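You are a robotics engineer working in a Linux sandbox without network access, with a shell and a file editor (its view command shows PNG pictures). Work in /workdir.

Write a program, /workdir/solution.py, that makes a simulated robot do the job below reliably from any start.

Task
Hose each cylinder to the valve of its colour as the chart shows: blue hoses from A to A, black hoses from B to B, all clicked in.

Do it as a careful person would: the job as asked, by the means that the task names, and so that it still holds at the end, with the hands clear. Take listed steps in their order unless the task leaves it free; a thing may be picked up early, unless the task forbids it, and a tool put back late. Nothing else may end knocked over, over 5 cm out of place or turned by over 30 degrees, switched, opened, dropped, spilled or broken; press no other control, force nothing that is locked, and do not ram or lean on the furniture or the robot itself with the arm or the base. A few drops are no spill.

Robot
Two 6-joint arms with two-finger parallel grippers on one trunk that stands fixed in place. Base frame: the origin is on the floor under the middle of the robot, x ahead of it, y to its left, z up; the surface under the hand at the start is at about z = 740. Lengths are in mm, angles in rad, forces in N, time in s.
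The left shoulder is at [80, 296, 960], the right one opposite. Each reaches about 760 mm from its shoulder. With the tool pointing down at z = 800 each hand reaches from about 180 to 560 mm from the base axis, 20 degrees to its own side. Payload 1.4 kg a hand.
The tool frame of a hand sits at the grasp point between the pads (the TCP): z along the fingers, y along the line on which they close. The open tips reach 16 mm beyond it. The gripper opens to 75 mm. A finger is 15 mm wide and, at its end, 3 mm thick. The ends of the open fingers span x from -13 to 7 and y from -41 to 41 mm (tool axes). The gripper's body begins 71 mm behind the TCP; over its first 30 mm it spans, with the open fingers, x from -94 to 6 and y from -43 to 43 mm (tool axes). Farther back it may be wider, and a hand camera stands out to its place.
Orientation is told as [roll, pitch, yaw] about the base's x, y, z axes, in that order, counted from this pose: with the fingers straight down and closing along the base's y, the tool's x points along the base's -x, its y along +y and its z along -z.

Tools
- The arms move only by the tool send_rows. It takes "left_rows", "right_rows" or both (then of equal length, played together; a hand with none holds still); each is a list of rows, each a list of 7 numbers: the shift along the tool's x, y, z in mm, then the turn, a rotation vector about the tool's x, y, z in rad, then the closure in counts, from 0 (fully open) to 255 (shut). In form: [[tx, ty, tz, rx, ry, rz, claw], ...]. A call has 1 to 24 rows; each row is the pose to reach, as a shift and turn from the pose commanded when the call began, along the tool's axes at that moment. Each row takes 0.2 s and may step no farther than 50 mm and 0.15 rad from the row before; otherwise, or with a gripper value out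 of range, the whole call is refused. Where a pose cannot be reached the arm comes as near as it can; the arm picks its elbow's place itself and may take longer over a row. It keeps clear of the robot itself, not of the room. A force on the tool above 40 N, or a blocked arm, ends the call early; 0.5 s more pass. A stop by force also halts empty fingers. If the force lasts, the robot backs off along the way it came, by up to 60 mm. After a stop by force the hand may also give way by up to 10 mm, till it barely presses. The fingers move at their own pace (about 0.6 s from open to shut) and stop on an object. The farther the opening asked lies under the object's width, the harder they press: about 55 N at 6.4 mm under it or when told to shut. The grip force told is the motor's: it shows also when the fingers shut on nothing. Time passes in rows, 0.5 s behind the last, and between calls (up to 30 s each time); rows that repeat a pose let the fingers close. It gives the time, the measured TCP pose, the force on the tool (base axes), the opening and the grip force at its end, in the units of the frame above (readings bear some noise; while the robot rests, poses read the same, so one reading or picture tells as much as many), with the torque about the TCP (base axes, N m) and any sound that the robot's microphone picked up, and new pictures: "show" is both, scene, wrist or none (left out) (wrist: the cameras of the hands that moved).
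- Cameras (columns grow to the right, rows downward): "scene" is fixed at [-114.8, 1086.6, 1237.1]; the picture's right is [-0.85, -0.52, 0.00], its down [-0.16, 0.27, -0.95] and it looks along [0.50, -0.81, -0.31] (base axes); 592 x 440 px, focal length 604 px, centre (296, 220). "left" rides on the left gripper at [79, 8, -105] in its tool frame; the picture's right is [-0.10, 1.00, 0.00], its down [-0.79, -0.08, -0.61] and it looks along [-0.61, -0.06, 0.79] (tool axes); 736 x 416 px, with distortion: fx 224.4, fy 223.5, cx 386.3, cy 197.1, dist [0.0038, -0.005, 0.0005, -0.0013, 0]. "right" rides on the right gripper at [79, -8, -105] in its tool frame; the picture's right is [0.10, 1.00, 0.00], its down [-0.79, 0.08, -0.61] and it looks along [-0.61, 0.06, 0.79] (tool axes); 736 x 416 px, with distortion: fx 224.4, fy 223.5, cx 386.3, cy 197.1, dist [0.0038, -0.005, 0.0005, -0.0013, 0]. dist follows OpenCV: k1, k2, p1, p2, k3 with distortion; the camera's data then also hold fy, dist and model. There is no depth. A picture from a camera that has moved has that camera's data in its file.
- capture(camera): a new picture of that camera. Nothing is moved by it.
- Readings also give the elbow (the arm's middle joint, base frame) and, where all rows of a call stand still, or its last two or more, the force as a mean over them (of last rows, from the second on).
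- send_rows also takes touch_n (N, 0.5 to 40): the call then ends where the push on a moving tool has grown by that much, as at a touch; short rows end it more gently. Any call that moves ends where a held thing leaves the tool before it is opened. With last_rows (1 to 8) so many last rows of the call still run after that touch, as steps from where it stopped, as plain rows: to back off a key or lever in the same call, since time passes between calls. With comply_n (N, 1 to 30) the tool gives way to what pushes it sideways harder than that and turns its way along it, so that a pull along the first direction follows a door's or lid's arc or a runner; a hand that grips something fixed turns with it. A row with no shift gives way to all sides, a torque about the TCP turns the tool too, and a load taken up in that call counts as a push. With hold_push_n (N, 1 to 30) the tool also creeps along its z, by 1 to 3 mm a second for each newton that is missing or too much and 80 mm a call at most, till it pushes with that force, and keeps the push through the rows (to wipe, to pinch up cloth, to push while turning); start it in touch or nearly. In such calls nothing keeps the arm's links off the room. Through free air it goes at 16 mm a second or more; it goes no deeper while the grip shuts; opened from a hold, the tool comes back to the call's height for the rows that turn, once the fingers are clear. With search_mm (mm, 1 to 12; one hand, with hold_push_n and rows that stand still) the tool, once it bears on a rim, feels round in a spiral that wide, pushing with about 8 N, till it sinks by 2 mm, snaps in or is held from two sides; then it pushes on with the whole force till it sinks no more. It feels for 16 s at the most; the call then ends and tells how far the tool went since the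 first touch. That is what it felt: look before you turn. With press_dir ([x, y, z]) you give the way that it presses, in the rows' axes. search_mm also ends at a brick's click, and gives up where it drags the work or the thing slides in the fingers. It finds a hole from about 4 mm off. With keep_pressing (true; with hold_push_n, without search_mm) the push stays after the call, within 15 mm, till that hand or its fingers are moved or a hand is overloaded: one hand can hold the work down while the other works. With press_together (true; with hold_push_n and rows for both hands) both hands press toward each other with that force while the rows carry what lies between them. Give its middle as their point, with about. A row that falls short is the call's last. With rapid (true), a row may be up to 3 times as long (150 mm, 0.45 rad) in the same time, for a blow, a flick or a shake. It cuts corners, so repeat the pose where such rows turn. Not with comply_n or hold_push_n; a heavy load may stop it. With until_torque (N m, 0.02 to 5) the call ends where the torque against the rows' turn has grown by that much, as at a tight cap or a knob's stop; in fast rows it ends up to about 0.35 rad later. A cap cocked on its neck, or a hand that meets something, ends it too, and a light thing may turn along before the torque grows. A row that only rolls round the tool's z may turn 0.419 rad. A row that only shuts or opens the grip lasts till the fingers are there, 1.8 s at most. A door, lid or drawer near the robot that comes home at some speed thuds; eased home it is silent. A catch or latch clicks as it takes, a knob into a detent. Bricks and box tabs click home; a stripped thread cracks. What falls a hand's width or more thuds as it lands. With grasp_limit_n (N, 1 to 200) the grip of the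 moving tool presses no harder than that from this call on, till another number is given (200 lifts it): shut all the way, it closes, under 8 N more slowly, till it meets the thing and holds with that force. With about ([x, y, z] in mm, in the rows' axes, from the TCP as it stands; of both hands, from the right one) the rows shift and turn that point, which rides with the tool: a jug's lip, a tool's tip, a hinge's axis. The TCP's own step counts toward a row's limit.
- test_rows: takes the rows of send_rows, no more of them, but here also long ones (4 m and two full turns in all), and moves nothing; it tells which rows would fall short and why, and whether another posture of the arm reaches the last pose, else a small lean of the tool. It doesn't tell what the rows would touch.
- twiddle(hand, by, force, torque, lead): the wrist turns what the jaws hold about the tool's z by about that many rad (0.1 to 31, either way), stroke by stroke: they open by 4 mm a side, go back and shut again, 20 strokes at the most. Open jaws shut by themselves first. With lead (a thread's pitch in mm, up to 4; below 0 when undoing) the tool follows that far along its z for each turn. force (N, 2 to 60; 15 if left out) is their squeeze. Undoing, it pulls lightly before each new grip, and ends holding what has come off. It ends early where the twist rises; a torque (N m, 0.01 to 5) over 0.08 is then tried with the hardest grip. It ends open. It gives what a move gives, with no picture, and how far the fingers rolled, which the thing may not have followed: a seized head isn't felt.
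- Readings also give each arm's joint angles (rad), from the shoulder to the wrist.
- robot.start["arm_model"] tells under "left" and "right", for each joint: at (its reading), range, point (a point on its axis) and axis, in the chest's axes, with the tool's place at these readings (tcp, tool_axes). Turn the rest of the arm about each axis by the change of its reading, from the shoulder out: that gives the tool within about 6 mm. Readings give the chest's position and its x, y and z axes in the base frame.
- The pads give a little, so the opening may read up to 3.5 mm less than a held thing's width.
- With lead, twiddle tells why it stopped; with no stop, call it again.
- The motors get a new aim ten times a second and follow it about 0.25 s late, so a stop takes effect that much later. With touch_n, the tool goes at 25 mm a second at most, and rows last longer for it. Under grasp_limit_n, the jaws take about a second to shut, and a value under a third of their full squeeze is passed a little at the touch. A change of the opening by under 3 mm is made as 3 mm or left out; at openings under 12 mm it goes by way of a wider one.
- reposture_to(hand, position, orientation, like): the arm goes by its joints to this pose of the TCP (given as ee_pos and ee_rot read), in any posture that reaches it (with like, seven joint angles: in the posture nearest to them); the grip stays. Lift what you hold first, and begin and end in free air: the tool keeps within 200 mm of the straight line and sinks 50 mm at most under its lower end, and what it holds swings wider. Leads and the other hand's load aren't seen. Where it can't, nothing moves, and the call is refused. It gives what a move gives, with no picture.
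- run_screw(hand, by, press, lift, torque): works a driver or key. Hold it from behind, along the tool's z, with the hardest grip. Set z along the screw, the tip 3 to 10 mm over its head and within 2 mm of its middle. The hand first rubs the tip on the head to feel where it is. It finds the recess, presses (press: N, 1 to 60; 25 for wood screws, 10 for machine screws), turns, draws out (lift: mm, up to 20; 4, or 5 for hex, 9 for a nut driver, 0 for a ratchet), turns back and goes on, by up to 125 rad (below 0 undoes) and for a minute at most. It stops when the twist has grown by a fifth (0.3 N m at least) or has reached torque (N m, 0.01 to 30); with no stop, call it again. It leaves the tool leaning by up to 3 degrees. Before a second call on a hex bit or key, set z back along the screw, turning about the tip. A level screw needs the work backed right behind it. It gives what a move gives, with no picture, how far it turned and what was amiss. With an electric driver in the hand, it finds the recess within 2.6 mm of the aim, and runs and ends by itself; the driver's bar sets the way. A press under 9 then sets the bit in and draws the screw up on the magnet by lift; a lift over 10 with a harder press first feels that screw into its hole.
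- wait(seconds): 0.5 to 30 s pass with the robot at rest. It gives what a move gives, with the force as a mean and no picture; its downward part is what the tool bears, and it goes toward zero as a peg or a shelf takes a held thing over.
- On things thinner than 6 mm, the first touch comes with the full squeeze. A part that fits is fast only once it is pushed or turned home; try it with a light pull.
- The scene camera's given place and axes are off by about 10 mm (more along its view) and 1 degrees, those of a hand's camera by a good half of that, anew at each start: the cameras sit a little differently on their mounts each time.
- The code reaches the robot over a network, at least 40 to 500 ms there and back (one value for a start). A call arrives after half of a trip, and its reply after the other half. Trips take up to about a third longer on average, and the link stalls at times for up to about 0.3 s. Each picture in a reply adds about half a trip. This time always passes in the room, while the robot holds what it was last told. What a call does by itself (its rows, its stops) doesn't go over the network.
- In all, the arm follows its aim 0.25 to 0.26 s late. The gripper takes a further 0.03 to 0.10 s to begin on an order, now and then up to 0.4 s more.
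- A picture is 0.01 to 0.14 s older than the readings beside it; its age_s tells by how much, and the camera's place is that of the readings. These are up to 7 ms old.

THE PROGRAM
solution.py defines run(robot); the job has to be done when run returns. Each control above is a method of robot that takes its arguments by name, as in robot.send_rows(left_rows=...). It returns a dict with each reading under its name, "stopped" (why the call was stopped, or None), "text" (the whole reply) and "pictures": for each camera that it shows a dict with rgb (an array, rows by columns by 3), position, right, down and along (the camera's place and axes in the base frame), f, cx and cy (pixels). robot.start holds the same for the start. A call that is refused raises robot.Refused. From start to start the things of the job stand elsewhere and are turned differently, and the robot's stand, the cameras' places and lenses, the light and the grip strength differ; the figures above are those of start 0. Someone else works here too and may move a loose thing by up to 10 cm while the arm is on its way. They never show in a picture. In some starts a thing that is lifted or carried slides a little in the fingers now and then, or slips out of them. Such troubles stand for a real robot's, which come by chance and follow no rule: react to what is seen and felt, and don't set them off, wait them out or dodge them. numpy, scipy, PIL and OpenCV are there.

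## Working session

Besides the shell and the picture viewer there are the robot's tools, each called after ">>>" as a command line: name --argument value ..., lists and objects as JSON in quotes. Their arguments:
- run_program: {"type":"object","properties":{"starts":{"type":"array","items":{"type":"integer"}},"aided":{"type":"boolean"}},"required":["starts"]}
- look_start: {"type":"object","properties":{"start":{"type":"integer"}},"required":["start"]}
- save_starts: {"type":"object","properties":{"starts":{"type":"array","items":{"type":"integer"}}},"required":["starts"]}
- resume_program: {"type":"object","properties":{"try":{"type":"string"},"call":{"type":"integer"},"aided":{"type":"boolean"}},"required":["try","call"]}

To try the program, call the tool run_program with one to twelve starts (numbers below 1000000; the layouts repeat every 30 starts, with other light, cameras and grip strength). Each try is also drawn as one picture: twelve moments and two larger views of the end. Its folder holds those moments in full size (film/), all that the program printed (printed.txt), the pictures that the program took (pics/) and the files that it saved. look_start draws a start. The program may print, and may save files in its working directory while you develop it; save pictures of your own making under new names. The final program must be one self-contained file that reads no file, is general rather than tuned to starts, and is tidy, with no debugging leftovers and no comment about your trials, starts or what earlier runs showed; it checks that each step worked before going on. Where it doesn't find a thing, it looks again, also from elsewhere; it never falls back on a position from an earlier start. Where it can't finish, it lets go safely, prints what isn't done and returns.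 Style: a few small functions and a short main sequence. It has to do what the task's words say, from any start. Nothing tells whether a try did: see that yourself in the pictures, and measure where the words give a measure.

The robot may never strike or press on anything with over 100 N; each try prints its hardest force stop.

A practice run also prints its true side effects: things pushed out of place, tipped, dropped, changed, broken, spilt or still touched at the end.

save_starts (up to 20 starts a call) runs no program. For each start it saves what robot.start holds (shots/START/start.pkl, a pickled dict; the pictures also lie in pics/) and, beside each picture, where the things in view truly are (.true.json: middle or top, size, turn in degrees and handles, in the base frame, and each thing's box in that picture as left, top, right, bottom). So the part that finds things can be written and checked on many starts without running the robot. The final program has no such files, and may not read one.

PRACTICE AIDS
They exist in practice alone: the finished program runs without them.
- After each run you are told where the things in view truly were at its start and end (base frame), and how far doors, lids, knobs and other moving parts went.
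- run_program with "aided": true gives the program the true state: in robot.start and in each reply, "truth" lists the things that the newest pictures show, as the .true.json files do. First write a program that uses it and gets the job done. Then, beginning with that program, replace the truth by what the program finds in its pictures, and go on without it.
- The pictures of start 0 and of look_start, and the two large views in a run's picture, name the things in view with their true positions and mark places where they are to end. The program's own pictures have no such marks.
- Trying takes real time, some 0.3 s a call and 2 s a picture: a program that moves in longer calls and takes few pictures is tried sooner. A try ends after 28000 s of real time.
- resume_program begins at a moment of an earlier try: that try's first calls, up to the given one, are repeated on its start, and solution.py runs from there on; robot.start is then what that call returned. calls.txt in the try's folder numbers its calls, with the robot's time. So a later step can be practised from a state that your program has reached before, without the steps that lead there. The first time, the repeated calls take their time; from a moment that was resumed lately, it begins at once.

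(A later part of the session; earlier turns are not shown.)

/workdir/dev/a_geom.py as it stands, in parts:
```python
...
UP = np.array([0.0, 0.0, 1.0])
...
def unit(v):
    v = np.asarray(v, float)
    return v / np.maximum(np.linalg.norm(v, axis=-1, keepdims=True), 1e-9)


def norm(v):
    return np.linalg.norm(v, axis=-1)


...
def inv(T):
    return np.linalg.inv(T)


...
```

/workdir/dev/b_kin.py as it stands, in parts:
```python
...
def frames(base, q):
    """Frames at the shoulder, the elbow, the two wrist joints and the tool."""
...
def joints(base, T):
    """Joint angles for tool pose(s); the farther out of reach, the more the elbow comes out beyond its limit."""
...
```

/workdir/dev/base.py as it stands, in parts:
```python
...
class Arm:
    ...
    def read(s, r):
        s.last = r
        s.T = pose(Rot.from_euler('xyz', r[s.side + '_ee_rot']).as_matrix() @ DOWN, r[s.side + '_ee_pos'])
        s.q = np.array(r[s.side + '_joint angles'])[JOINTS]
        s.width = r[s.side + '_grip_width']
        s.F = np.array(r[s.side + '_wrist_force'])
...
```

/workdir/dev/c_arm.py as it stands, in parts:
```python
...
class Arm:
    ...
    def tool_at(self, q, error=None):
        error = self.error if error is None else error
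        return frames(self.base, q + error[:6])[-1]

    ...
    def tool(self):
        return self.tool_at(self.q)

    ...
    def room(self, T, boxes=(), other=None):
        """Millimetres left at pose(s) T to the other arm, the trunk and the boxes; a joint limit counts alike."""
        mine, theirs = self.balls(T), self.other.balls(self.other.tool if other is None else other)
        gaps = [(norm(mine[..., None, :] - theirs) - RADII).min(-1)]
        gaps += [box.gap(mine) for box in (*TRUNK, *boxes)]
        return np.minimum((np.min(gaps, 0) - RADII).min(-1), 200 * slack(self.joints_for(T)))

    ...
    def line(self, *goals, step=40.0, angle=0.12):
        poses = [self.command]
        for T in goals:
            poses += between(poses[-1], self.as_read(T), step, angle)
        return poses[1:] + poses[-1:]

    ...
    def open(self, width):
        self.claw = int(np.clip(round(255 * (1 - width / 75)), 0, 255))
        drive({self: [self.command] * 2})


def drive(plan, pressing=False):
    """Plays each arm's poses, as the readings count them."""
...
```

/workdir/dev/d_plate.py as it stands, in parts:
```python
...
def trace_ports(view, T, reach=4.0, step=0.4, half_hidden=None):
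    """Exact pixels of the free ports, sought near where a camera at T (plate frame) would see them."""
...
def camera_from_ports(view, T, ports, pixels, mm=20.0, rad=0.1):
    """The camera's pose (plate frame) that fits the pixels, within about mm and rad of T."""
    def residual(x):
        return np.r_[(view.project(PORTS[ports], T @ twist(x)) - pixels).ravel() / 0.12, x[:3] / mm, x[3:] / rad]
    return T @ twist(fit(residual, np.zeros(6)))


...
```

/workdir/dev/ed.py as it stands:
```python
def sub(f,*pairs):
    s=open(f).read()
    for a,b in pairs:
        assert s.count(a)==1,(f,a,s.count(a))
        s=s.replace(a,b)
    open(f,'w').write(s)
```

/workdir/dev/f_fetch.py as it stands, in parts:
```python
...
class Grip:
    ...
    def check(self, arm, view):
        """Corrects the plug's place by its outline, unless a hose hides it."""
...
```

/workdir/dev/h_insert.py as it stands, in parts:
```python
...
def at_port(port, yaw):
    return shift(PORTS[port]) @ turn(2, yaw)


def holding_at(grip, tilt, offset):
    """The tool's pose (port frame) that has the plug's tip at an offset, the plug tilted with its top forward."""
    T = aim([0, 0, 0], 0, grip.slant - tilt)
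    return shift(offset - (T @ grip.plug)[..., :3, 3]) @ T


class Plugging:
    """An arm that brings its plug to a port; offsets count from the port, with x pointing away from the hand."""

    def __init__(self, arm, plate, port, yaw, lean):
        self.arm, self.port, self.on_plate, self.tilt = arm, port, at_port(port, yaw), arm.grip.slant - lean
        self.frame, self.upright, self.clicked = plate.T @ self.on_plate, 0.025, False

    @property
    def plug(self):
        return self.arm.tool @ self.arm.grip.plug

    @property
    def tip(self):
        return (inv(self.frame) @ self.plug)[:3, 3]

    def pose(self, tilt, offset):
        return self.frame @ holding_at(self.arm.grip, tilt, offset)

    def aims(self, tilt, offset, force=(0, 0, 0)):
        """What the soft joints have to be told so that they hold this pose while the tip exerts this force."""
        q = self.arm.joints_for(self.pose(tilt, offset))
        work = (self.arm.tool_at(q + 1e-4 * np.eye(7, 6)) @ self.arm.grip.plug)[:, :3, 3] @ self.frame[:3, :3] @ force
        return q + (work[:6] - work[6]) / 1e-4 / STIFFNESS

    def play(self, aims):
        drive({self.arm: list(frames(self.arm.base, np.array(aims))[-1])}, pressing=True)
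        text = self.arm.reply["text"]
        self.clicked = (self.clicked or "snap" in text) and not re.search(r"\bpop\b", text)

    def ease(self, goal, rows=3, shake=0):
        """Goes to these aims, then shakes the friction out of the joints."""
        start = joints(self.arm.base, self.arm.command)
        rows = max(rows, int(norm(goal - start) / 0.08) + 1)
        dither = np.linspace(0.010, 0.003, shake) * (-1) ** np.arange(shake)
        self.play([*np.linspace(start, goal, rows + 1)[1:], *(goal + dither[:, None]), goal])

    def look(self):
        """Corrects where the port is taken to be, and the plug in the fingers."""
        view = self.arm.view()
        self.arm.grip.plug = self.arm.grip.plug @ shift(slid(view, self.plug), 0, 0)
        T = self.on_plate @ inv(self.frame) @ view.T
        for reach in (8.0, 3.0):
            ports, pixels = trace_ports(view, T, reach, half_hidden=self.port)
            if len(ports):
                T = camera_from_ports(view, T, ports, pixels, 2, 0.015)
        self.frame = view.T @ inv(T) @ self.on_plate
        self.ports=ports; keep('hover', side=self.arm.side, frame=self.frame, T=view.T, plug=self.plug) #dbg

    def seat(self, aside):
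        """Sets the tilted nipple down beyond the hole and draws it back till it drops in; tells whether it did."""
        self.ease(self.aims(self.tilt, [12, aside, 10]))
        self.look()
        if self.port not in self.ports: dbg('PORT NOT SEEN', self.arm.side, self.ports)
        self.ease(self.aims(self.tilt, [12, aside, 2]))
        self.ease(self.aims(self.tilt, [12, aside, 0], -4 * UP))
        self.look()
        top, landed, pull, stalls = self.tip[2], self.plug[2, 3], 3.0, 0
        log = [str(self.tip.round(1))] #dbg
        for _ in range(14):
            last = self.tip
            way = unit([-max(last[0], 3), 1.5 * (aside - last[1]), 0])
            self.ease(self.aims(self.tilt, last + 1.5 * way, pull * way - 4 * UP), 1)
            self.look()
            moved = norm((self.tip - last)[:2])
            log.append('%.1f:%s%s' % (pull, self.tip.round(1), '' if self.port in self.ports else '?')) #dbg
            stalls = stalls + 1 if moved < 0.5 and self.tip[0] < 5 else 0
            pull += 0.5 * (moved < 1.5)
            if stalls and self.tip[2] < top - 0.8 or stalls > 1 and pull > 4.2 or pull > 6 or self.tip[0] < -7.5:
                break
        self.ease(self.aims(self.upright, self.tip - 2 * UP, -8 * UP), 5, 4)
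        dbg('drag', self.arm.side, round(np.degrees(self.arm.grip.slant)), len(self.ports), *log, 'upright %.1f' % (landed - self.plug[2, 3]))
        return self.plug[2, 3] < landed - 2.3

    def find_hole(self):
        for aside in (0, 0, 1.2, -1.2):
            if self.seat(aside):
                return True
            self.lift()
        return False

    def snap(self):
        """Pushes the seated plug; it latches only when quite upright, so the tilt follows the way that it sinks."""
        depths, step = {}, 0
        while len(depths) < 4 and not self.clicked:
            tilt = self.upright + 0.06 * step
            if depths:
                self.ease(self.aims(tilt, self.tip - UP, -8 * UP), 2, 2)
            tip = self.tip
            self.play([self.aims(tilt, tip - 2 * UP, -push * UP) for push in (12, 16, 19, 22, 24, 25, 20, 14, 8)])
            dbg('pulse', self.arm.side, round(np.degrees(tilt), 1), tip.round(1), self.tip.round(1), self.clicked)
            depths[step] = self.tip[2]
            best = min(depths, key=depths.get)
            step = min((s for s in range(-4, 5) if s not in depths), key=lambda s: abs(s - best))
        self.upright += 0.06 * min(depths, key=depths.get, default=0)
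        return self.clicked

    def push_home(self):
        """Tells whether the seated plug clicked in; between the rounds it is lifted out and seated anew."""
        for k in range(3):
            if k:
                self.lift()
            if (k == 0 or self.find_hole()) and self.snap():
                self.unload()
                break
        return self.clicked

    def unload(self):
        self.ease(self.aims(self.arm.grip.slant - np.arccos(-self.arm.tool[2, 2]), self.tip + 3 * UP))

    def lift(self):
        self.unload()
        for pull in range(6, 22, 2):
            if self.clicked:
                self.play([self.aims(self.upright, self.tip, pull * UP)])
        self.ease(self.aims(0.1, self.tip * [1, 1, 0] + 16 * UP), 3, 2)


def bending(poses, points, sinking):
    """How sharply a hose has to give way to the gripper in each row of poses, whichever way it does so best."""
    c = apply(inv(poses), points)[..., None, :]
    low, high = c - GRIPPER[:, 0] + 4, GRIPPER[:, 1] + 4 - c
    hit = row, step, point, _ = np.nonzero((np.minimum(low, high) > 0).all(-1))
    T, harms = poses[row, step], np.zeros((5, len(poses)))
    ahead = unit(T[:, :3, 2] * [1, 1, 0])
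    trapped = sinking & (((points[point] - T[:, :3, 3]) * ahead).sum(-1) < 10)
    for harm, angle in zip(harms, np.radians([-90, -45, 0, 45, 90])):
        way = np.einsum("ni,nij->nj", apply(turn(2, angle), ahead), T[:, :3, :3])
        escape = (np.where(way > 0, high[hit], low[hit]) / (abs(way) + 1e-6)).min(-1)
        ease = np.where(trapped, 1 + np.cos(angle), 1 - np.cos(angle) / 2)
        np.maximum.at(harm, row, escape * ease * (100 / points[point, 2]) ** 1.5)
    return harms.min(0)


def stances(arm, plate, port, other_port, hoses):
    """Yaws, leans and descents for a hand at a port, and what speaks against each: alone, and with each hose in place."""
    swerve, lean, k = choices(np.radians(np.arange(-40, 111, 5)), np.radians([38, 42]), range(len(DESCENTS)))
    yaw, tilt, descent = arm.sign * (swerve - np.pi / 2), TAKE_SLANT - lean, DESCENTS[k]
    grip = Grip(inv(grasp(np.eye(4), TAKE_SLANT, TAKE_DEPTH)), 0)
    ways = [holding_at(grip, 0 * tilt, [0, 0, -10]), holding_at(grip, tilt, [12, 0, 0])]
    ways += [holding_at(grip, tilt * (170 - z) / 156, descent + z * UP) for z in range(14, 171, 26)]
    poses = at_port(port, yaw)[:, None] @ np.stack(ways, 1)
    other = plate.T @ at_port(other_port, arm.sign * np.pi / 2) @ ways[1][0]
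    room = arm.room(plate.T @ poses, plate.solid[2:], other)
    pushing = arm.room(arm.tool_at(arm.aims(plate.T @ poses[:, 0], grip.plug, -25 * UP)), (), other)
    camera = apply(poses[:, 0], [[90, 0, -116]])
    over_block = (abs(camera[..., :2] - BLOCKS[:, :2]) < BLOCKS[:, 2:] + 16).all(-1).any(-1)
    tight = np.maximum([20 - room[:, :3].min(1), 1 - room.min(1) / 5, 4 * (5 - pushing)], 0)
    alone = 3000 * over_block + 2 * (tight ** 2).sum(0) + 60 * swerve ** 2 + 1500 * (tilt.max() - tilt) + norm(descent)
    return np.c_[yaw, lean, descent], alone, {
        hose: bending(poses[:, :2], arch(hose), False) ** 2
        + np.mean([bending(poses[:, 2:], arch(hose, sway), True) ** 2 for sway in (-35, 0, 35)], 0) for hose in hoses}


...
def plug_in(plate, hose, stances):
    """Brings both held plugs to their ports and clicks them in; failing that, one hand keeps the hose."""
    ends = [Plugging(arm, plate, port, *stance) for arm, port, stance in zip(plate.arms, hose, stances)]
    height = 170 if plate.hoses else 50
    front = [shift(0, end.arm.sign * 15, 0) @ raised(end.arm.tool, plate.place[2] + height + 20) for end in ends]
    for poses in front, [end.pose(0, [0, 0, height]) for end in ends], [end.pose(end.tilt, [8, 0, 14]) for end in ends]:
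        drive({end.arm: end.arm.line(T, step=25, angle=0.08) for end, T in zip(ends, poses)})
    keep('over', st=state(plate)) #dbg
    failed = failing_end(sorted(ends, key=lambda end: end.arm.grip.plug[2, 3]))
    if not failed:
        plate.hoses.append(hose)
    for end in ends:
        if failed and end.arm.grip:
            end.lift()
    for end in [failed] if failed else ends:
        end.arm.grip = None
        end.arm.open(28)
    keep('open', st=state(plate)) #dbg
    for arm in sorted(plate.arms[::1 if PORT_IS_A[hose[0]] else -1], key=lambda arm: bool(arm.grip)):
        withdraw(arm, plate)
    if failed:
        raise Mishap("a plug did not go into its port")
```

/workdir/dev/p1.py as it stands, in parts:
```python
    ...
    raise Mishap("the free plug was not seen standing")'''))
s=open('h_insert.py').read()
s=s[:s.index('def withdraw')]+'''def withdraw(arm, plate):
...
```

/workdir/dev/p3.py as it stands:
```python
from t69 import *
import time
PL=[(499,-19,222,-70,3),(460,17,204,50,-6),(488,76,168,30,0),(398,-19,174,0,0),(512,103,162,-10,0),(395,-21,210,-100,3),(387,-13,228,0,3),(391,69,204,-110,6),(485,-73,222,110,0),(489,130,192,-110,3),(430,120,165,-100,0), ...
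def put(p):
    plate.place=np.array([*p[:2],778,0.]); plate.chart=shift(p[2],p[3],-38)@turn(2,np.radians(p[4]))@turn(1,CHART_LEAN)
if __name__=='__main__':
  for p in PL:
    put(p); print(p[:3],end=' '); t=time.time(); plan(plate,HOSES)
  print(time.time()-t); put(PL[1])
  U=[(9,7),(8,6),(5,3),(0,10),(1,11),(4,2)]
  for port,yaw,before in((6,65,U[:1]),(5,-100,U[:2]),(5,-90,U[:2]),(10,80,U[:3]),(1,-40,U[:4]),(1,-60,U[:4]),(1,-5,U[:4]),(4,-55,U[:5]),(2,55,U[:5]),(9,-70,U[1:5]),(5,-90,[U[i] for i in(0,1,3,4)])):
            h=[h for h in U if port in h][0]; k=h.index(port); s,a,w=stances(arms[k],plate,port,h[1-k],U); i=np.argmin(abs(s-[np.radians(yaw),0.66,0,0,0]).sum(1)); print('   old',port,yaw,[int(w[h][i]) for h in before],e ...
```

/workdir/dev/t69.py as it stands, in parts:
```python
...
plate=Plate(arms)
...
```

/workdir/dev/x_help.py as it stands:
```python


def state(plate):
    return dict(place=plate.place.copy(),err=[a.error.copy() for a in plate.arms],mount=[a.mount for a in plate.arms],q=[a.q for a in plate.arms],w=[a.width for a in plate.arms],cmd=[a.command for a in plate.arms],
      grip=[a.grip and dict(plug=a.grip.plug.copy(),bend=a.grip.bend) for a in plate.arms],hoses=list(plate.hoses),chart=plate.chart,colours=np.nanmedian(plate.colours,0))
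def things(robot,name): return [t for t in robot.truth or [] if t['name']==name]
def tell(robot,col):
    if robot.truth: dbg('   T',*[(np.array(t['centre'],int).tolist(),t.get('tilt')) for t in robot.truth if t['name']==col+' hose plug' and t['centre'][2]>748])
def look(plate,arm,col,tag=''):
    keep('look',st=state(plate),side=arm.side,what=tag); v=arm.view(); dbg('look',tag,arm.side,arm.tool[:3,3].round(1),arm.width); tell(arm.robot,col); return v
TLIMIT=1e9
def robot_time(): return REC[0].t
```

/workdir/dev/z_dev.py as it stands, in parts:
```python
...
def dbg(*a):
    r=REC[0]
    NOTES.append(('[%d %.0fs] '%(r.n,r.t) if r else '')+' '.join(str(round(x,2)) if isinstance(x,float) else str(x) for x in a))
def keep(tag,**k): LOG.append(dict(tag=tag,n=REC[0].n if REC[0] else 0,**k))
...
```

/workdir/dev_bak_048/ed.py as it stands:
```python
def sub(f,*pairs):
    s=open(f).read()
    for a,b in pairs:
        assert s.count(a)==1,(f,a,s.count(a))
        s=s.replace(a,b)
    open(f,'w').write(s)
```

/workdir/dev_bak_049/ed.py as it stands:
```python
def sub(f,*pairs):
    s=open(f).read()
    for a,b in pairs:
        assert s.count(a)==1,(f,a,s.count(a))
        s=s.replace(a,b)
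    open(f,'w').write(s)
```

```bash
cd /workdir/dev; python3 - <<'E'
from ed import sub
s=open('h_insert.py').read()
a=s.index('class Plugging'); b=s.index('def bending(')
s=s[:a]+'''class Plugging:
    """An arm that brings its plug to a port; offsets count from the port, with x pointing away from the hand."""

    def __init__(self, arm, plate, port, yaw, lean, *descent):
        self.arm, self.port, self.on_plate, self.descent = arm, port, at_port(port, yaw), np.array(descent)
        self.frame, self.tilt, self.upright = plate.T @ self.on_plate, arm.grip.slant - lean, 0.02
        self.lead, self.landed, self.clicked = np.zeros(6), 0.0, False

    @property
    def plug(self):
        return self.arm.tool @ self.arm.grip.plug

    @property
    def tip(self):
        return (inv(self.frame) @ self.plug)[:3, 3]

    @property
    def sunk(self):
        """How far the tip is below where it touched down."""
        return self.landed - self.plug[2, 3]

    def pose(self, tilt, offset):
        return self.frame @ holding_at(self.arm.grip, tilt, offset)

    def aims(self, tilt, offset, force=(0, 0, 0)):
        return self.arm.aims(self.pose(tilt, offset), self.arm.grip.plug, self.frame[:3, :3] @ force) + self.lead

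    def play(self, aims):
        drive({self.arm: list(frames(self.arm.base, np.array(aims))[-1])}, pressing=True)
        text = self.arm.reply["text"]
        self.clicked = (self.clicked or "snap" in text) and not re.search(r"\\bpop\\b", text)

    def ease(self, goal, rows=3, shake=0):
        """Goes to these aims, then shakes the friction out of the joints."""
        start = joints(self.arm.base, self.arm.command)
        rows = max(rows, int(norm(goal - start) / 0.06) + 1)
        dither = np.linspace(0.010, 0.003, shake) * (-1) ** np.arange(shake)
        self.play([*np.linspace(start, goal, rows + 1)[1:], *(goal + dither[:, None]), goal])

    def look(self):
        """Corrects where the port is taken to be, and the plug in the fingers."""
        view = self.arm.view()
        self.arm.grip.check(self.arm, view)
        T = self.on_plate @ inv(self.frame) @ view.T
        for reach in (8.0, 3.0):
            ports, pixels = trace_ports(view, T, reach, half_hidden=self.port)
            if len(ports):
                T = camera_from_ports(view, T, ports, pixels, 2, 0.015)
        self.frame = view.T @ inv(T) @ self.on_plate
        self.ports=ports; keep('hover', side=self.arm.side, frame=self.frame, T=view.T, plug=self.plug) #dbg

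    def land(self, aside):
        """Sets the tilted nipple down beyond the hole; the joints get a lead against hoses that push the hand off."""
        over, log = np.array([11, aside, 7]), []
        for _ in range(4):
            self.ease(self.aims(self.tilt, over), 2, 2)
            self.look()
            log.append(self.tip.round(1)) #dbg
            if norm(self.tip - over) < 4.5:
                break
            self.lead = np.clip(self.lead + 0.8 * (self.aims(self.tilt, over) - self.lead - self.arm.q), -0.2, 0.2)
        self.ease(self.aims(self.tilt, over * [1, 1, 0], -UP))
        self.ease(self.aims(self.tilt, over * [1, 1, 0], -4 * UP), 2)
        self.look()
        self.landed = self.plug[2, 3]
        dbg('land', self.arm.side, *log, self.lead.round(2), self.arm.grip.quality, self.arm.width, len(self.ports), '' if self.port in self.ports else 'PORT NOT SEEN')

    def seat(self, aside):
        """Draws the nipple back over the port till it drops in, and rights it there; tells whether it sank."""
        self.land(aside)
        top, pull, sideways, stalls = self.tip[2], 3.0, 0.0, 0
        hole = np.clip(-2.4 * (top + 0.85), -4, 4)  # the height of the landing tells the error along the line of sight
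        log = ['hole %.1f' % hole, str(self.tip.round(1))] #dbg
        while pull < 10 and len(log) < 24:
            last = self.tip
            way = unit([-max(last[0] - hole, 3), 1.2 * (aside - last[1]), 0])
            self.ease(self.aims(self.tilt, last + 1.5 * way, pull * way + [0, sideways, -4]), 1)
            self.look()
            left, moved = self.tip[0] - hole, (self.tip - last) @ way
            log.append('%.1f:%s%s' % (pull, self.tip.round(1), '' if self.port in self.ports else '?')) #dbg
            stalls = stalls + 1 if moved < 0.5 else 0
            pull += 0.5 * (moved < 1.5)
            sideways += 0.25 * np.clip(aside - self.tip[1], -2, 2) * (moved < 1.5)
            if left < -6 or stalls and left < 4.5 and self.tip[2] < top - 0.7 or stalls > 1 and left < 2.5 and pull > 4.2:
                break
        if -6 < left < 5:
            self.ease(self.aims(self.upright, self.tip - 2 * UP, -8 * UP), 5, 4)
        dbg('drag', self.arm.side, round(np.degrees(self.arm.grip.slant)), *log, 'side %.1f upright %.1f' % (sideways, self.sunk))
        return self.sunk > 2.5

    def find_hole(self):
        for aside in (0, 0, 1.2, -1.2):
            if self.seat(aside):
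                return True
            self.lift()
        return False

    def pulse(self, tilt, peak):
        """Pushes the seated plug, as hard as the arm's aims have room for."""
        pushes = np.array([12, 16, 19, 22, peak - 1, peak, 20, 14, 8])
        aims = np.array([self.aims(tilt, self.tip - 2 * UP, -push * UP) for push in pushes])
        self.play(aims[(self.arm.room(self.arm.tool_at(aims)) > -2) | (pushes < 15)])
        return pushes[self.arm.room(self.arm.tool_at(aims)) > -2].max(initial=0) #dbg

    def snap(self):
        """Pushes till it clicks; the plug latches only when quite upright, so the tilt follows the way that it sinks."""
        depths, step = {}, 0
        while len(depths) < 4 and not self.clicked and (len(depths) < 2 or max(depths.values()) > 4):
            tilt = self.upright + 0.055 * step
            if depths:
                self.ease(self.aims(tilt, self.tip - UP, -8 * UP), 2, 2)
            tip = self.tip #dbg
            peak = self.pulse(tilt, 25 + len(depths))
            depths[step] = self.sunk
            dbg('pulse', self.arm.side, round(np.degrees(tilt), 1), peak, tip.round(1), self.tip.round(1), 'sunk %.1f' % self.sunk, self.clicked)
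            best = max(depths, key=depths.get)
            step = min((s for s in range(-4, 5) if s not in depths), key=lambda s: abs(s - best))
        self.upright = np.clip(self.upright + 0.03 * max(depths, key=depths.get, default=0), -0.05, 0.09)
        return self.clicked

    def push_home(self):
        """Tells whether the seated plug clicked in; between the rounds it is lifted out and seated anew."""
        for k in range(3):
            if k:
                self.lift()
            if (k == 0 or self.find_hole()) and self.snap():
                self.unload()
                break
        return self.clicked

    def unload(self):
        self.ease(self.aims(self.arm.grip.slant - np.arccos(-self.arm.tool[2, 2]), self.tip + 3 * UP))

    def lift(self):
        self.unload()
        for pull in range(6, 22, 2):
            if self.clicked:
                self.play([self.aims(self.upright, self.tip, pull * UP)])
        self.ease(self.aims(0.1, self.tip * [1, 1, 0] + 16 * UP), 3, 2)


'''+s[b:]
s=s.replace("grip.plug, -25 * UP)), (), other)","grip.plug, -22 * UP)), (), other)").replace("4 * (5 - pushing)","4 * (2 - pushing)")
a=s.index("    for poses in front,"); b=s.index("    keep('over'")
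s=s[:a]+'''    for poses in front, [end.pose(0, end.descent + height * UP) for end in ends]:
        drive({end.arm: end.arm.line(T, step=25, angle=0.08) for end, T in zip(ends, poses)})
    keep('top', st=state(plate)) #dbg
    for arm in plate.arms:
        arm.grip.check(arm, arm.view())
    dbg('top', *[a.grip.quality for a in plate.arms])
    drive({end.arm: end.arm.line(end.pose(end.tilt, end.descent + [5, 0, 16]), step=20, angle=0.08) for end in ends})
'''+s[b:]
open('h_insert.py','w').write(s)
E
python3 p3.py | cut -c1-220 | head -13
```

```text
(499, -19, 222) plan 9,7 0@-90/0@90 | 8,6 11@-65/294@55[-30,30] | 5,3 112@-80[-30,-30]/0@90 | 0,10 0@-90/305@80[0,-32] | 1,11 223@-35[-30,-30]/1@80 | 4,2 86@-55[-30,30]/318@35[-30,30] |
(460, 17, 204) plan 9,7 0@-90/0@90 | 8,6 11@-65/294@55[-30,30] | 5,3 112@-80[-30,-30]/0@90 | 0,10 0@-90/305@80[0,-32] | 1,11 235@-40[-30,-30]/1@80 | 4,2 86@-55[-30,30]/318@35[-30,30] |
(488, 76, 168) plan 9,7 0@-90/0@90 | 8,6 11@-65/294@55[-30,30] | 5,3 112@-80[-30,-30]/0@90 | 0,10 0@-90/411@80*[-30,-30] | 1,11 223@-35[-30,-30]/1@80 | 4,2 86@-55[-30,30]/318@35[-30,30] |
(398, -19, 174) plan 9,7 0@-90/0@90 | 8,6 11@-65/294@55[-30,30] | 5,3 112@-80[-30,-30]/0@90 | 4,2 42@-55/344@65[0,32] | 0,10 23@-90/305@80[0,-32] | 1,11 620@-65*[-30,-30]/1@80 |
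(512, 103, 162) plan 0,10 0@-90/194@20* | 9,7 43@-65[0,32]/0@90 | 8,6 11@-65/309@55[-30,30] | 5,3 632@-85*[-45,0]/0@90 | 1,11 223@-35[-30,-30]/1@80 | 4,2 86@-55[-30,30]/318@35[-30,30] |
(395, -21, 210) plan 9,7 0@-90/0@90 | 8,6 11@-65/294@55[-30,30] | 5,3 112@-80[-30,-30]/0@90 | 4,2 42@-55/344@65[0,32] | 0,10 23@-90/305@80[0,-32] | 1,11 620@-65*[-30,-30]/1@80 |
(387, -13, 228) plan 9,7 0@-90/0@90 | 8,6 11@-65/294@55[-30,30] | 5,3 112@-80[-30,-30]/0@90 | 0,10 0@-90/305@80[0,-32] | 1,11 959@-70[-30,-30]/1@80 | 4,2 86@-55[-30,30]/892@65[-30,30] |
(391, 69, 204) plan 9,7 0@-90/0@90 | 8,6 11@-65/294@55[-30,30] | 5,3 112@-80[-30,-30]/0@90 | 4,2 42@-55/344@65[0,32] | 0,10 23@-90/305@80[0,-32] | 1,11 620@-65*[-30,-30]/1@80 |
(485, -73, 222) plan 9,7 0@-90/0@90 | 8,6 11@-65/294@55[-30,30] | 5,3 112@-80[-30,-30]/0@90 | 0,10 0@-90/305@80[0,-32] | 1,11 223@-35[-30,-30]/1@80 | 4,2 86@-55[-30,30]/318@35[-30,30] |
(489, 130, 192) plan 0,10 0@-85/194@20* | 9,7 43@-65[0,32]/0@90 | 8,6 11@-65/309@55[-30,30] | 1,11 223@-35[-30,-30]/1@80 | 5,3 632@-85*[-45,0]/0@90 | 4,2 86@-55[-30,30]/318@35[-30,30] |
(430, 120, 165) plan 9,7 0@-90/0@90 | 8,6 11@-65/294@55[-30,30] | 5,3 112@-80[-30,-30]/0@90 | 0,10 0@-85/305@80[0,-32] | 1,11 429@-55[-30,-30]/1@80 | 4,2 86@-55[-30,30]/355@55[-30,30] |
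(430, -70, 165) plan 9,7 0@-90/0@90 | 8,6 11@-65/294@55[-30,30] | 5,3 112@-80[-30,-30]/0@90 | 4,2 42@-55/294@55[-30,30] | 0,10 23@-90/305@80[0,-32] | 1,11 382@-50[-30,-30]/1@80 |
4.086931228637695
```

```bash
cd /workdir/dev; ls; wc -l a_geom.py b_kin.py c_arm.py d_plate.py e_plugs.py f_fetch.py g_take.py h_insert.py i_main.py x_help.py; cat all.sh
```

```text
a_geom.py
all.sh
b_kin.py
base.py
build.sh
c_arm.py
cam.py
coll.pkl
d_plate.py
e1.py
e10.py
e11.py
e12.py
e13.py
e14.py
e15.py
e16.py
e17.py
e18.py
e19.py
e2.py
e20.py
e21.py
e22.py
e23.py
e24.py
e25.py
e26.py
e27.py
e28.py
e29.py
e3.py
e30.py
e31.py
e32.py
e33.py
e4.py
e5.py
e6.py
e7.py
e8.py
e9.py
e_plugs.py
e_probe.py
e_res.py
ed.py
ev.py
f_fetch.py
g_take.py
h0.py
h_insert.py
i_main.py
model.py
n.sh
obs.pkl
old_fetch.txt
old_insert.txt
old_plugs.py
p1.py
p2.py
p3.py
restore.py
ring0.py
t1.py
t10.py
t11.py
t12.py
t13.py
t14.py
t15.py
t16.py
t17.py
t18.py
t19.py
t2.py
t20.py
t21.py
t22.py
t23.py
t24.py
t25.py
t26.py
t27.py
t3.py
t30.py
t31.py
t32.py
t33.py
t34.py
t35.py
t36.py
t37.py
t38.py
t39.py
t4.py
t40.py
t41.py
t42.py
t43.py
t44.py
t45.py
t46.py
t47.py
t48.py
t49.py
t5.py
t50.py
t51.py
t52.py
t53.py
t54.py
t55.py
t56.py
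t57.py
t58.py
t59.py
t6.py
t60.py
t61.py
t62.py
t63.py
t64.py
t65.py
t66.py
t67.py
t68.py
t69.py
t7.py
t70.py
t71.py
t72.py
t73.py
t74.py
t75.py
t8.py
t9.py
view.py
x_help.py
x_lim.py
x_state.py
z_dev.py
  147 a_geom.py
   39 b_kin.py
  204 c_arm.py
  217 d_plate.py
  141 e_plugs.py
  222 f_fetch.py
   90 g_take.py
  267 h_insert.py
   94 i_main.py
   12 x_help.py
 1433 total
#!/bin/bash
cd /workdir/dev; ./build.sh a_geom.py b_kin.py c_arm.py d_plate.py e_plugs.py f_fetch.py g_take.py h_insert.py i_main.py x_help.py "$@"
```

```bash
cd /workdir/dev; cat a_geom.py b_kin.py c_arm.py
```

```text
import re
from itertools import permutations

import cv2
import numpy as np
from scipy.spatial.transform import Rotation

UP = np.array([0.0, 0.0, 1.0])
DOWN = np.diag([-1.0, 1.0, -1.0, 1.0])


# ---------------------------------------------------------------- geometry

def unit(v):
    v = np.asarray(v, float)
    return v / np.maximum(np.linalg.norm(v, axis=-1, keepdims=True), 1e-9)


def norm(v):
    return np.linalg.norm(v, axis=-1)


def wrap(angle):
    return (angle + np.pi) % (2 * np.pi) - np.pi


def pose(R=np.eye(3), p=(0, 0, 0)):
    """Homogeneous transform(s) from rotation matrices and positions."""
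    R, p = np.asarray(R, float), np.asarray(p, float)
    T = np.zeros(np.broadcast_shapes(R.shape[:-2], p.shape[:-1]) + (4, 4))
    T[..., :3, :3], T[..., :3, 3], T[..., 3, 3] = R, p, 1
    return T


def shift(*p):
    return pose(p=p if len(p) == 3 else p[0])


def turn(axis, angle):
    """Rotation(s) about the x, y or z axis (0, 1, 2)."""
    angle = np.asarray(angle, float)
    T = pose(p=np.zeros(angle.shape + (3,)))
    i, j = (axis + 1) % 3, (axis + 2) % 3
    T[..., i, i] = T[..., j, j] = np.cos(angle)
    T[..., j, i], T[..., i, j] = np.sin(angle), -np.sin(angle)
    return T


def twist(v):
    """Transform from a shift v[:3] and a rotation vector v[3:]."""
    return pose(cv2.Rodrigues(np.array(v[3:6], float))[0], v[:3])


def untwist(T):
    return np.r_[T[:3, 3], Rotation.from_matrix(T[:3, :3]).as_rotvec()]


def inv(T):
    return np.linalg.inv(T)


def apply(T, points):
    return np.asarray(points, float) @ np.swapaxes(T[..., :3, :3], -1, -2) + (
        T[..., None, :3, 3] if T.ndim > 2 else T[:3, 3])


def aim(p, yaw=0.0, lean=0.0):
    """Tool at p, its camera behind it as seen along yaw, the fingers leaning forward by lean."""
    return shift(p) @ turn(2, yaw) @ turn(1, -np.asarray(lean)) @ DOWN


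def between(A, B, step=40.0, angle=0.12):
    """Poses on the straight way from A (left out) to B."""
    d = untwist(inv(A) @ B)
    n = int(max(norm(d[:3]) / step, norm(d[3:]) / angle)) + 1
    return [A @ twist(d * k / n) for k in range(1, n + 1)]


def choices(*values):
    """All combinations of the values, as one array for each."""
    return [g.ravel() for g in np.meshgrid(*values)]


def fit(residual, x, rounds=6, soft=2.0, eps=1e-4):
    """Robust Gauss-Newton; the residuals are in standard deviations."""
    x = np.array(x, float)
    for _ in range(rounds):
        r = residual(x)
        J = np.stack([(residual(x + eps * e) - r) / eps for e in np.eye(len(x))], 1)
        w = np.ones(len(r))
        for _ in range(4):
            d = np.linalg.lstsq(J * w[:, None], -r * w, rcond=None)[0]
            w = (1 + ((r + J @ d) / soft) ** 2) ** -0.5
        x += d
        if np.abs(J @ d).max() < 0.02:
            break
    return x


class View:
    """A picture and the pose T of its camera."""

    def __init__(self, picture, T):
        self.rgb, self.T = picture["rgb"].astype(np.float32), T
        self.K = np.array([[picture["f"], 0, picture["cx"] - 0.5],
                           [0, picture.get("fy", picture["f"]), picture["cy"] - 0.5], [0, 0, 1]])
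        self.dist = np.array(picture.get("dist", np.zeros(5)), float)
        self.size = np.array(self.rgb.shape[1::-1])

    def pixel(self, c):
        """Pixels of points given in the camera's axes."""
        x, y = np.moveaxis(c[..., :2] / np.maximum(c[..., 2:], 1e-3), -1, 0)
        r2 = np.minimum(x * x + y * y, 5.0)
        k1, k2, p1, p2, k3 = self.dist
        g = 1 + r2 * (k1 + r2 * (k2 + r2 * k3))
        u = x * g + 2 * p1 * x * y + p2 * (r2 + 2 * x * x)
        v = y * g + 2 * p2 * x * y + p1 * (r2 + 2 * y * y)
        return np.stack([u, v], -1) * np.diag(self.K)[:2] + self.K[:2, 2]

    def project(self, points, T=None):
        return self.pixel(apply(inv(self.T if T is None else T), points))

    def inside(self, px, rim=0):
        return ((px >= rim) & (px <= self.size - 1 - rim)).all(-1)

    def rays(self, px):
        n = cv2.undistortPoints(np.array(px, float).reshape(-1, 1, 2), self.K, self.dist)[:, 0]
        return unit(np.c_[n, np.ones(len(n))] @ self.T[:3, :3].T)

    def hit(self, px, z):
        d = self.rays(px)
        return self.T[:3, 3] + d * (z - self.T[2, 3]) / d[:, 2:]

    def sample(self, points, image=None):
        return sample(self.rgb if image is None else image, self.project(points))


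def blur(image, sigma):
    return cv2.GaussianBlur(image, (0, 0), sigma)


def sample(image, px):
    """Bilinear values of an image at an array of pixels; zero outside it."""
    flat = np.clip(px, -9, 9999).reshape(-1, 2).astype(np.float32)
    grid = np.resize(flat, (-(-len(flat) // 1024), 1024, 2))
    out = cv2.remap(image, grid, None, cv2.INTER_LINEAR).reshape((-1,) + image.shape[2:])
    return out[:len(flat)].reshape(px.shape[:-1] + image.shape[2:])


# ---------------------------------------------------------------- kinematics

SHOULDER_OUT, UPPER_ARM, FOREARM, WRIST = 20.0, 264.0, 252.24, 74.0
FLANGE = shift(-44.0, 0, -166.3) @ DOWN
STIFFNESS = np.array([80, 80, 80, 10, 10, 10]) * 1000.0  # of the joints, N mm per rad
LIMITS = np.array([[-2.5, 2.5], [-1.53, 2.05], [-1.5, 1.24], [-2.86, 0.2], [-1.53, 1.53], [-2.05, 2.05]])


def frames(base, q):
    """Frames at the shoulder, the elbow, the two wrist joints and the tool."""
    q = np.moveaxis(np.asarray(q, float), -1, 0)
    shoulder = shift(base) @ turn(2, q[0]) @ shift(SHOULDER_OUT, 0, 0) @ turn(1, q[1])
    elbow = shoulder @ shift(0, 0, UPPER_ARM) @ turn(1, q[2])
    wrist = elbow @ shift(FOREARM, 0, 0) @ turn(1, q[3])
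    hand = wrist @ shift(0, 0, -WRIST) @ turn(0, q[4]) @ turn(2, q[5])
    return shoulder, elbow, wrist, hand, hand @ FLANGE


def joints(base, T):
    """Joint angles for tool pose(s); the farther out of reach, the more the elbow comes out beyond its limit."""
    hand = shift(-base) @ T @ inv(FLANGE)
    heading = np.arctan2(hand[..., 1, 3], hand[..., 0, 3])
    M = turn(2, -heading) @ hand
    pitch = np.arctan2(M[..., 0, 2], M[..., 2, 2])
    r = M[..., 0, 3] - SHOULDER_OUT + WRIST * np.sin(pitch)
    z = M[..., 2, 3] + WRIST * np.cos(pitch)
    stretch = (r * r + z * z - UPPER_ARM ** 2 - FOREARM ** 2) / (2 * UPPER_ARM * FOREARM)
    bend = np.arccos(np.clip(stretch, -1, 1))
    lift = np.arctan2(r, z) - np.arctan2(FOREARM * np.sin(bend), UPPER_ARM + FOREARM * np.cos(bend))
    elbow = bend - np.pi / 2
    return np.stack([heading, lift, elbow - 2 * np.maximum(stretch - 1, 0), pitch - lift - elbow,
                     -np.arcsin(np.clip(M[..., 1, 2], -1, 1)), np.arctan2(M[..., 1, 0], M[..., 1, 1])], -1)


def slack(q):
    """How far the joint nearest to a limit is from it."""
    return np.minimum(q - LIMITS[:, 0], LIMITS[:, 1] - q).min(-1)


# Balls (x, y, z, radius) that cover an arm, in the frames of the elbow, the wrist and the tool.
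ELBOW_BALLS = np.array([[115, 0, 0, 48], [185, 0, 0, 48]])
WRIST_BALLS = np.array([[0, 0, 0, 48], [0, 0, -70, 35], [36, 0, -70, 35], [73, 0, -70, 35]])
TOOL_BALLS = np.array([[-44, 0, -166, 35], [-44, 0, -120, 38], [-75, 30, -85, 20], [-75, -30, -85, 20],
                       [-15, 30, -85, 20], [-15, -30, -85, 20], [-85, 40, -62, 8], [-85, -40, -62, 8],
                       [-20, 0, -35, 26], [0, 0, 0, 14], [45, 0, -122, 10], [90, 0, -116, 18]])
RADII = np.r_[ELBOW_BALLS, WRIST_BALLS, TOOL_BALLS][:, 3]


class Box:
    """An obstacle between two corners, which are given in the frame T."""

    def __init__(self, low, high, T=np.eye(4)):
        self.low, self.high, self.into = low, high, inv(T)

    def gap(self, points):
        c = apply(self.into, points)
        return norm(c - np.clip(c, self.low, self.high))


TRUNK = [Box([-500, -500, 700], [155, 500, 910]), Box([20, 250, 900], [125, 345, 1010]), Box([20, -345, 900], [125, -250, 1010])]


class Mishap(Exception):
    """A step did not work."""


class Arm:
    """One arm; poses are true ones, as far as the calibration knows them."""

    def __init__(self, robot, side):
        self.robot, self.side, self.other = robot, side, None
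        self.sign = 1 if side == "left" else -1
        self.base = np.array(robot.start["arm_model"][side]["point"][0]) * [1, 1, 0] + robot.start["chest position"]
        self.error = np.zeros(12)  # six joint offsets, then the camera's shift and turn on its mount
        self.claw, self.grip = 0, None
        self.note(robot.start)
        self.command = self.read
        picture = robot.start["pictures"][side]
        axes = Rotation.from_matrix(np.transpose([picture[k] for k in ("right", "down", "along")]))
        self.mount = inv(self.read) @ pose(axes.as_matrix(), picture["position"])

    def note(self, reply):
        self.reply = reply
        axes = Rotation.from_euler("xyz", reply[self.side + "_ee_rot"]).as_matrix()
        self.read = pose(axes, reply[self.side + "_ee_pos"]) @ DOWN
        self.q = joints(self.base, self.read)
        self.width = reply[self.side + "_grip_width"]
        self.force = np.array(reply[self.side + "_wrist_force"])

    def tool_at(self, q, error=None):
        error = self.error if error is None else error
        return frames(self.base, q + error[:6])[-1]

    def eye(self, error=None):
        """The camera's pose in the tool frame."""
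        return twist((self.error if error is None else error)[6:]) @ self.mount

    @property
    def tool(self):
        return self.tool_at(self.q)

    def joints_for(self, T):
        return joints(self.base, T) - self.error[:6]

    def as_read(self, T):
        return frames(self.base, np.clip(self.joints_for(T), *LIMITS.T))[-1]

    def aims(self, T, tip, force):
        """What the soft joints have to be told so that they hold pose(s) T while the tip exerts a force."""
        q = self.joints_for(T)
        work = (self.tool_at(q[..., None, :] + 1e-4 * np.eye(7, 6)) @ tip)[..., :3, 3] @ force
        return q + (work[..., :6] - work[..., 6:]) / 1e-4 / STIFFNESS

    def heading(self, p):
        return np.arctan2(p[1] - self.base[1], p[0] - self.base[0])

    def balls(self, T):
        elbow, wrist = frames(self.base, np.clip(joints(self.base, T), *LIMITS.T))[1:3]
        return np.concatenate([apply(elbow, ELBOW_BALLS[:, :3]), apply(wrist, WRIST_BALLS[:, :3]), apply(T, TOOL_BALLS[:, :3])], -2)

    def room(self, T, boxes=(), other=None):
        """Millimetres left at pose(s) T to the other arm, the trunk and the boxes; a joint limit counts alike."""
        mine, theirs = self.balls(T), self.other.balls(self.other.tool if other is None else other)
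        gaps = [(norm(mine[..., None, :] - theirs) - RADII).min(-1)]
        gaps += [box.gap(mine) for box in (*TRUNK, *boxes)]
        return np.minimum((np.min(gaps, 0) - RADII).min(-1), 200 * slack(self.joints_for(T)))

    def view(self):
        return View(self.robot.capture(camera=self.side)["pictures"][self.side], self.tool @ self.eye())

    def line(self, *goals, step=40.0, angle=0.12):
        poses = [self.command]
        for T in goals:
            poses += between(poses[-1], self.as_read(T), step, angle)
        return poses[1:] + poses[-1:]

    def move(self, *goals, step=40.0):
        """Straight moves through the goals."""
        drive({self: self.line(*goals, step=step)})

    def arc(self, stops):
        """Poses through the stops along which all joints turn evenly."""
        q = np.clip(self.joints_for(np.array(stops)), *LIMITS.T)
        return self.tool_at(np.concatenate([np.linspace(a, b, int(abs(b - a).max() * 150) + 2) for a, b in zip(q, q[1:])]))

    def travel(self, goal, boxes, step=35.0):
        """Goes to a far pose, over the top where the direct way has too little room."""
        start, best = self.tool, None
        enough = min(25, *self.room(np.array([start, goal]), boxes) - 3)
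        for a, b in ((0, 0), (50, 0), (0, 50), (50, 50), (110, 50), (50, 110), (110, 110), (170, 110), (110, 170)):
            path = self.arc([start, shift(0, 0, a) @ start, shift(0, 0, b) @ goal, goal])
            room = min(self.room(path[::4], boxes).min(), enough)
            if best is None or room > best[0]:
                best = room, path
        if best[0] < enough: dbg('TIGHT travel', self.side, best[0], enough)
        poses = [self.command]
        for T in self.as_read(best[1]):
            d = untwist(inv(poses[-1]) @ T)
            if norm(d[:3]) > step or norm(d[3:]) > step / 300:
                poses.append(T)
        drive({self: poses[1:] + [self.as_read(goal)] * 2})

    def best_of(self, poses, cost, boxes, least=10):
        """Index of the cheapest pose that has room, or None; each row of poses has to have room as a whole."""
        room = self.room(poses, boxes).reshape(len(poses), -1).min(1)
        cost = np.where(room > least, cost - np.minimum(room, least + 25), np.inf)
        return cost.argmin() if np.isfinite(cost.min()) else None

    def near(self, T, boxes, least=15):
        """The pose nearest to T that has room."""
        x, y, z, lean, roll = choices(*[(0, -30, 30, -60, 60, -100, 100)] * 2, (0, -25, 25, -50, 50), (0, -0.2, 0.2), (0, -0.2, 0.2))
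        poses = shift(np.c_[x, y, z]) @ T @ turn(1, lean) @ turn(0, roll)
        best = self.best_of(poses, 2 * norm(np.c_[x, y, z, 200 * lean, 250 * roll]), boxes, least)
        if best is None:
            raise Mishap("the " + self.side + " hand has no room where it has to go")
        return poses[best]

    def settle(self, goal, within=0.7, tries=4):
        """Takes out what the soft joints leave between the goal and the tool."""
        for _ in range(tries):
            miss = untwist(inv(self.tool) @ goal)
            if norm(miss[:3]) < within and norm(miss[3:]) < 0.02:
                break
            target = self.command @ twist(miss)
            drive({self: [target] * 2})

    def creep(self, goal):
        """Goes in short steps; where something holds the hand back, it gives way again. Tells whether it got there."""
        steps = len(between(self.command, self.as_read(goal), 13, 0.13))
        way = np.linspace(joints(self.base, self.command), joints(self.base, self.as_read(goal)), steps + 1)
        poses = frames(self.base, way)[-1]
        lags = [] #dbg
        for last, T in zip(poses, poses[1:]):
            drive({self: [T]})
            lags.append(round(norm((self.read - T)[:3, 3]))) #dbg
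            if norm((self.read - T)[:3, 3]) > 20:
                drive({self: [last]})
                dbg('  held', self.side, lags)
                return False
        if max(lags) > 11: dbg('  crept', self.side, lags)
        return True

    def open(self, width):
        self.claw = int(np.clip(round(255 * (1 - width / 75)), 0, 255))
        drive({self: [self.command] * 2})


def drive(plan, pressing=False):
    """Plays each arm's poses, as the readings count them."""
    plan = {arm: [T for A, B in zip([arm.command, *poses], poses) for T in between(A, B, 48, 0.145)]
            for arm, poses in plan.items()}
    length, arm = max(map(len, plan.values())), next(iter(plan))
    robot, both = arm.robot, (arm, arm.other)
    for start in range(0, length, 24):
        part = {arm: [poses[k * len(poses) // length] for k in range(start, min(start + 24, length))]
                for arm, poses in plan.items()}
        rows = {arm.side + "_rows": [[*map(float, untwist(inv(arm.command) @ T)), arm.claw] for T in poses]
                for arm, poses in part.items()}
        try:
            reply = robot.send_rows(**rows)
        except robot.Refused as refusal:
            raise Mishap("a move was refused: " + str(refusal))
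        cut = reply["stopped"] or "out of reach" in reply["text"]
        for arm in both:
            arm.note(reply)
            if arm in part or reply["stopped"]:
                arm.command = arm.read if cut else part[arm][-1]
        for arm in both:
            if arm.grip and arm.width < 9:
                arm.grip = None
                raise Mishap("a plug slipped out of the " + arm.side + " hand")
        if reply["stopped"] and not pressing:
            raise Mishap("a move was stopped: " + reply["stopped"])
        if cut:
            return


def make_arms(robot):
    left, right = Arm(robot, "left"), Arm(robot, "right")
    left.other, right.other = right, left
    return left, right
```

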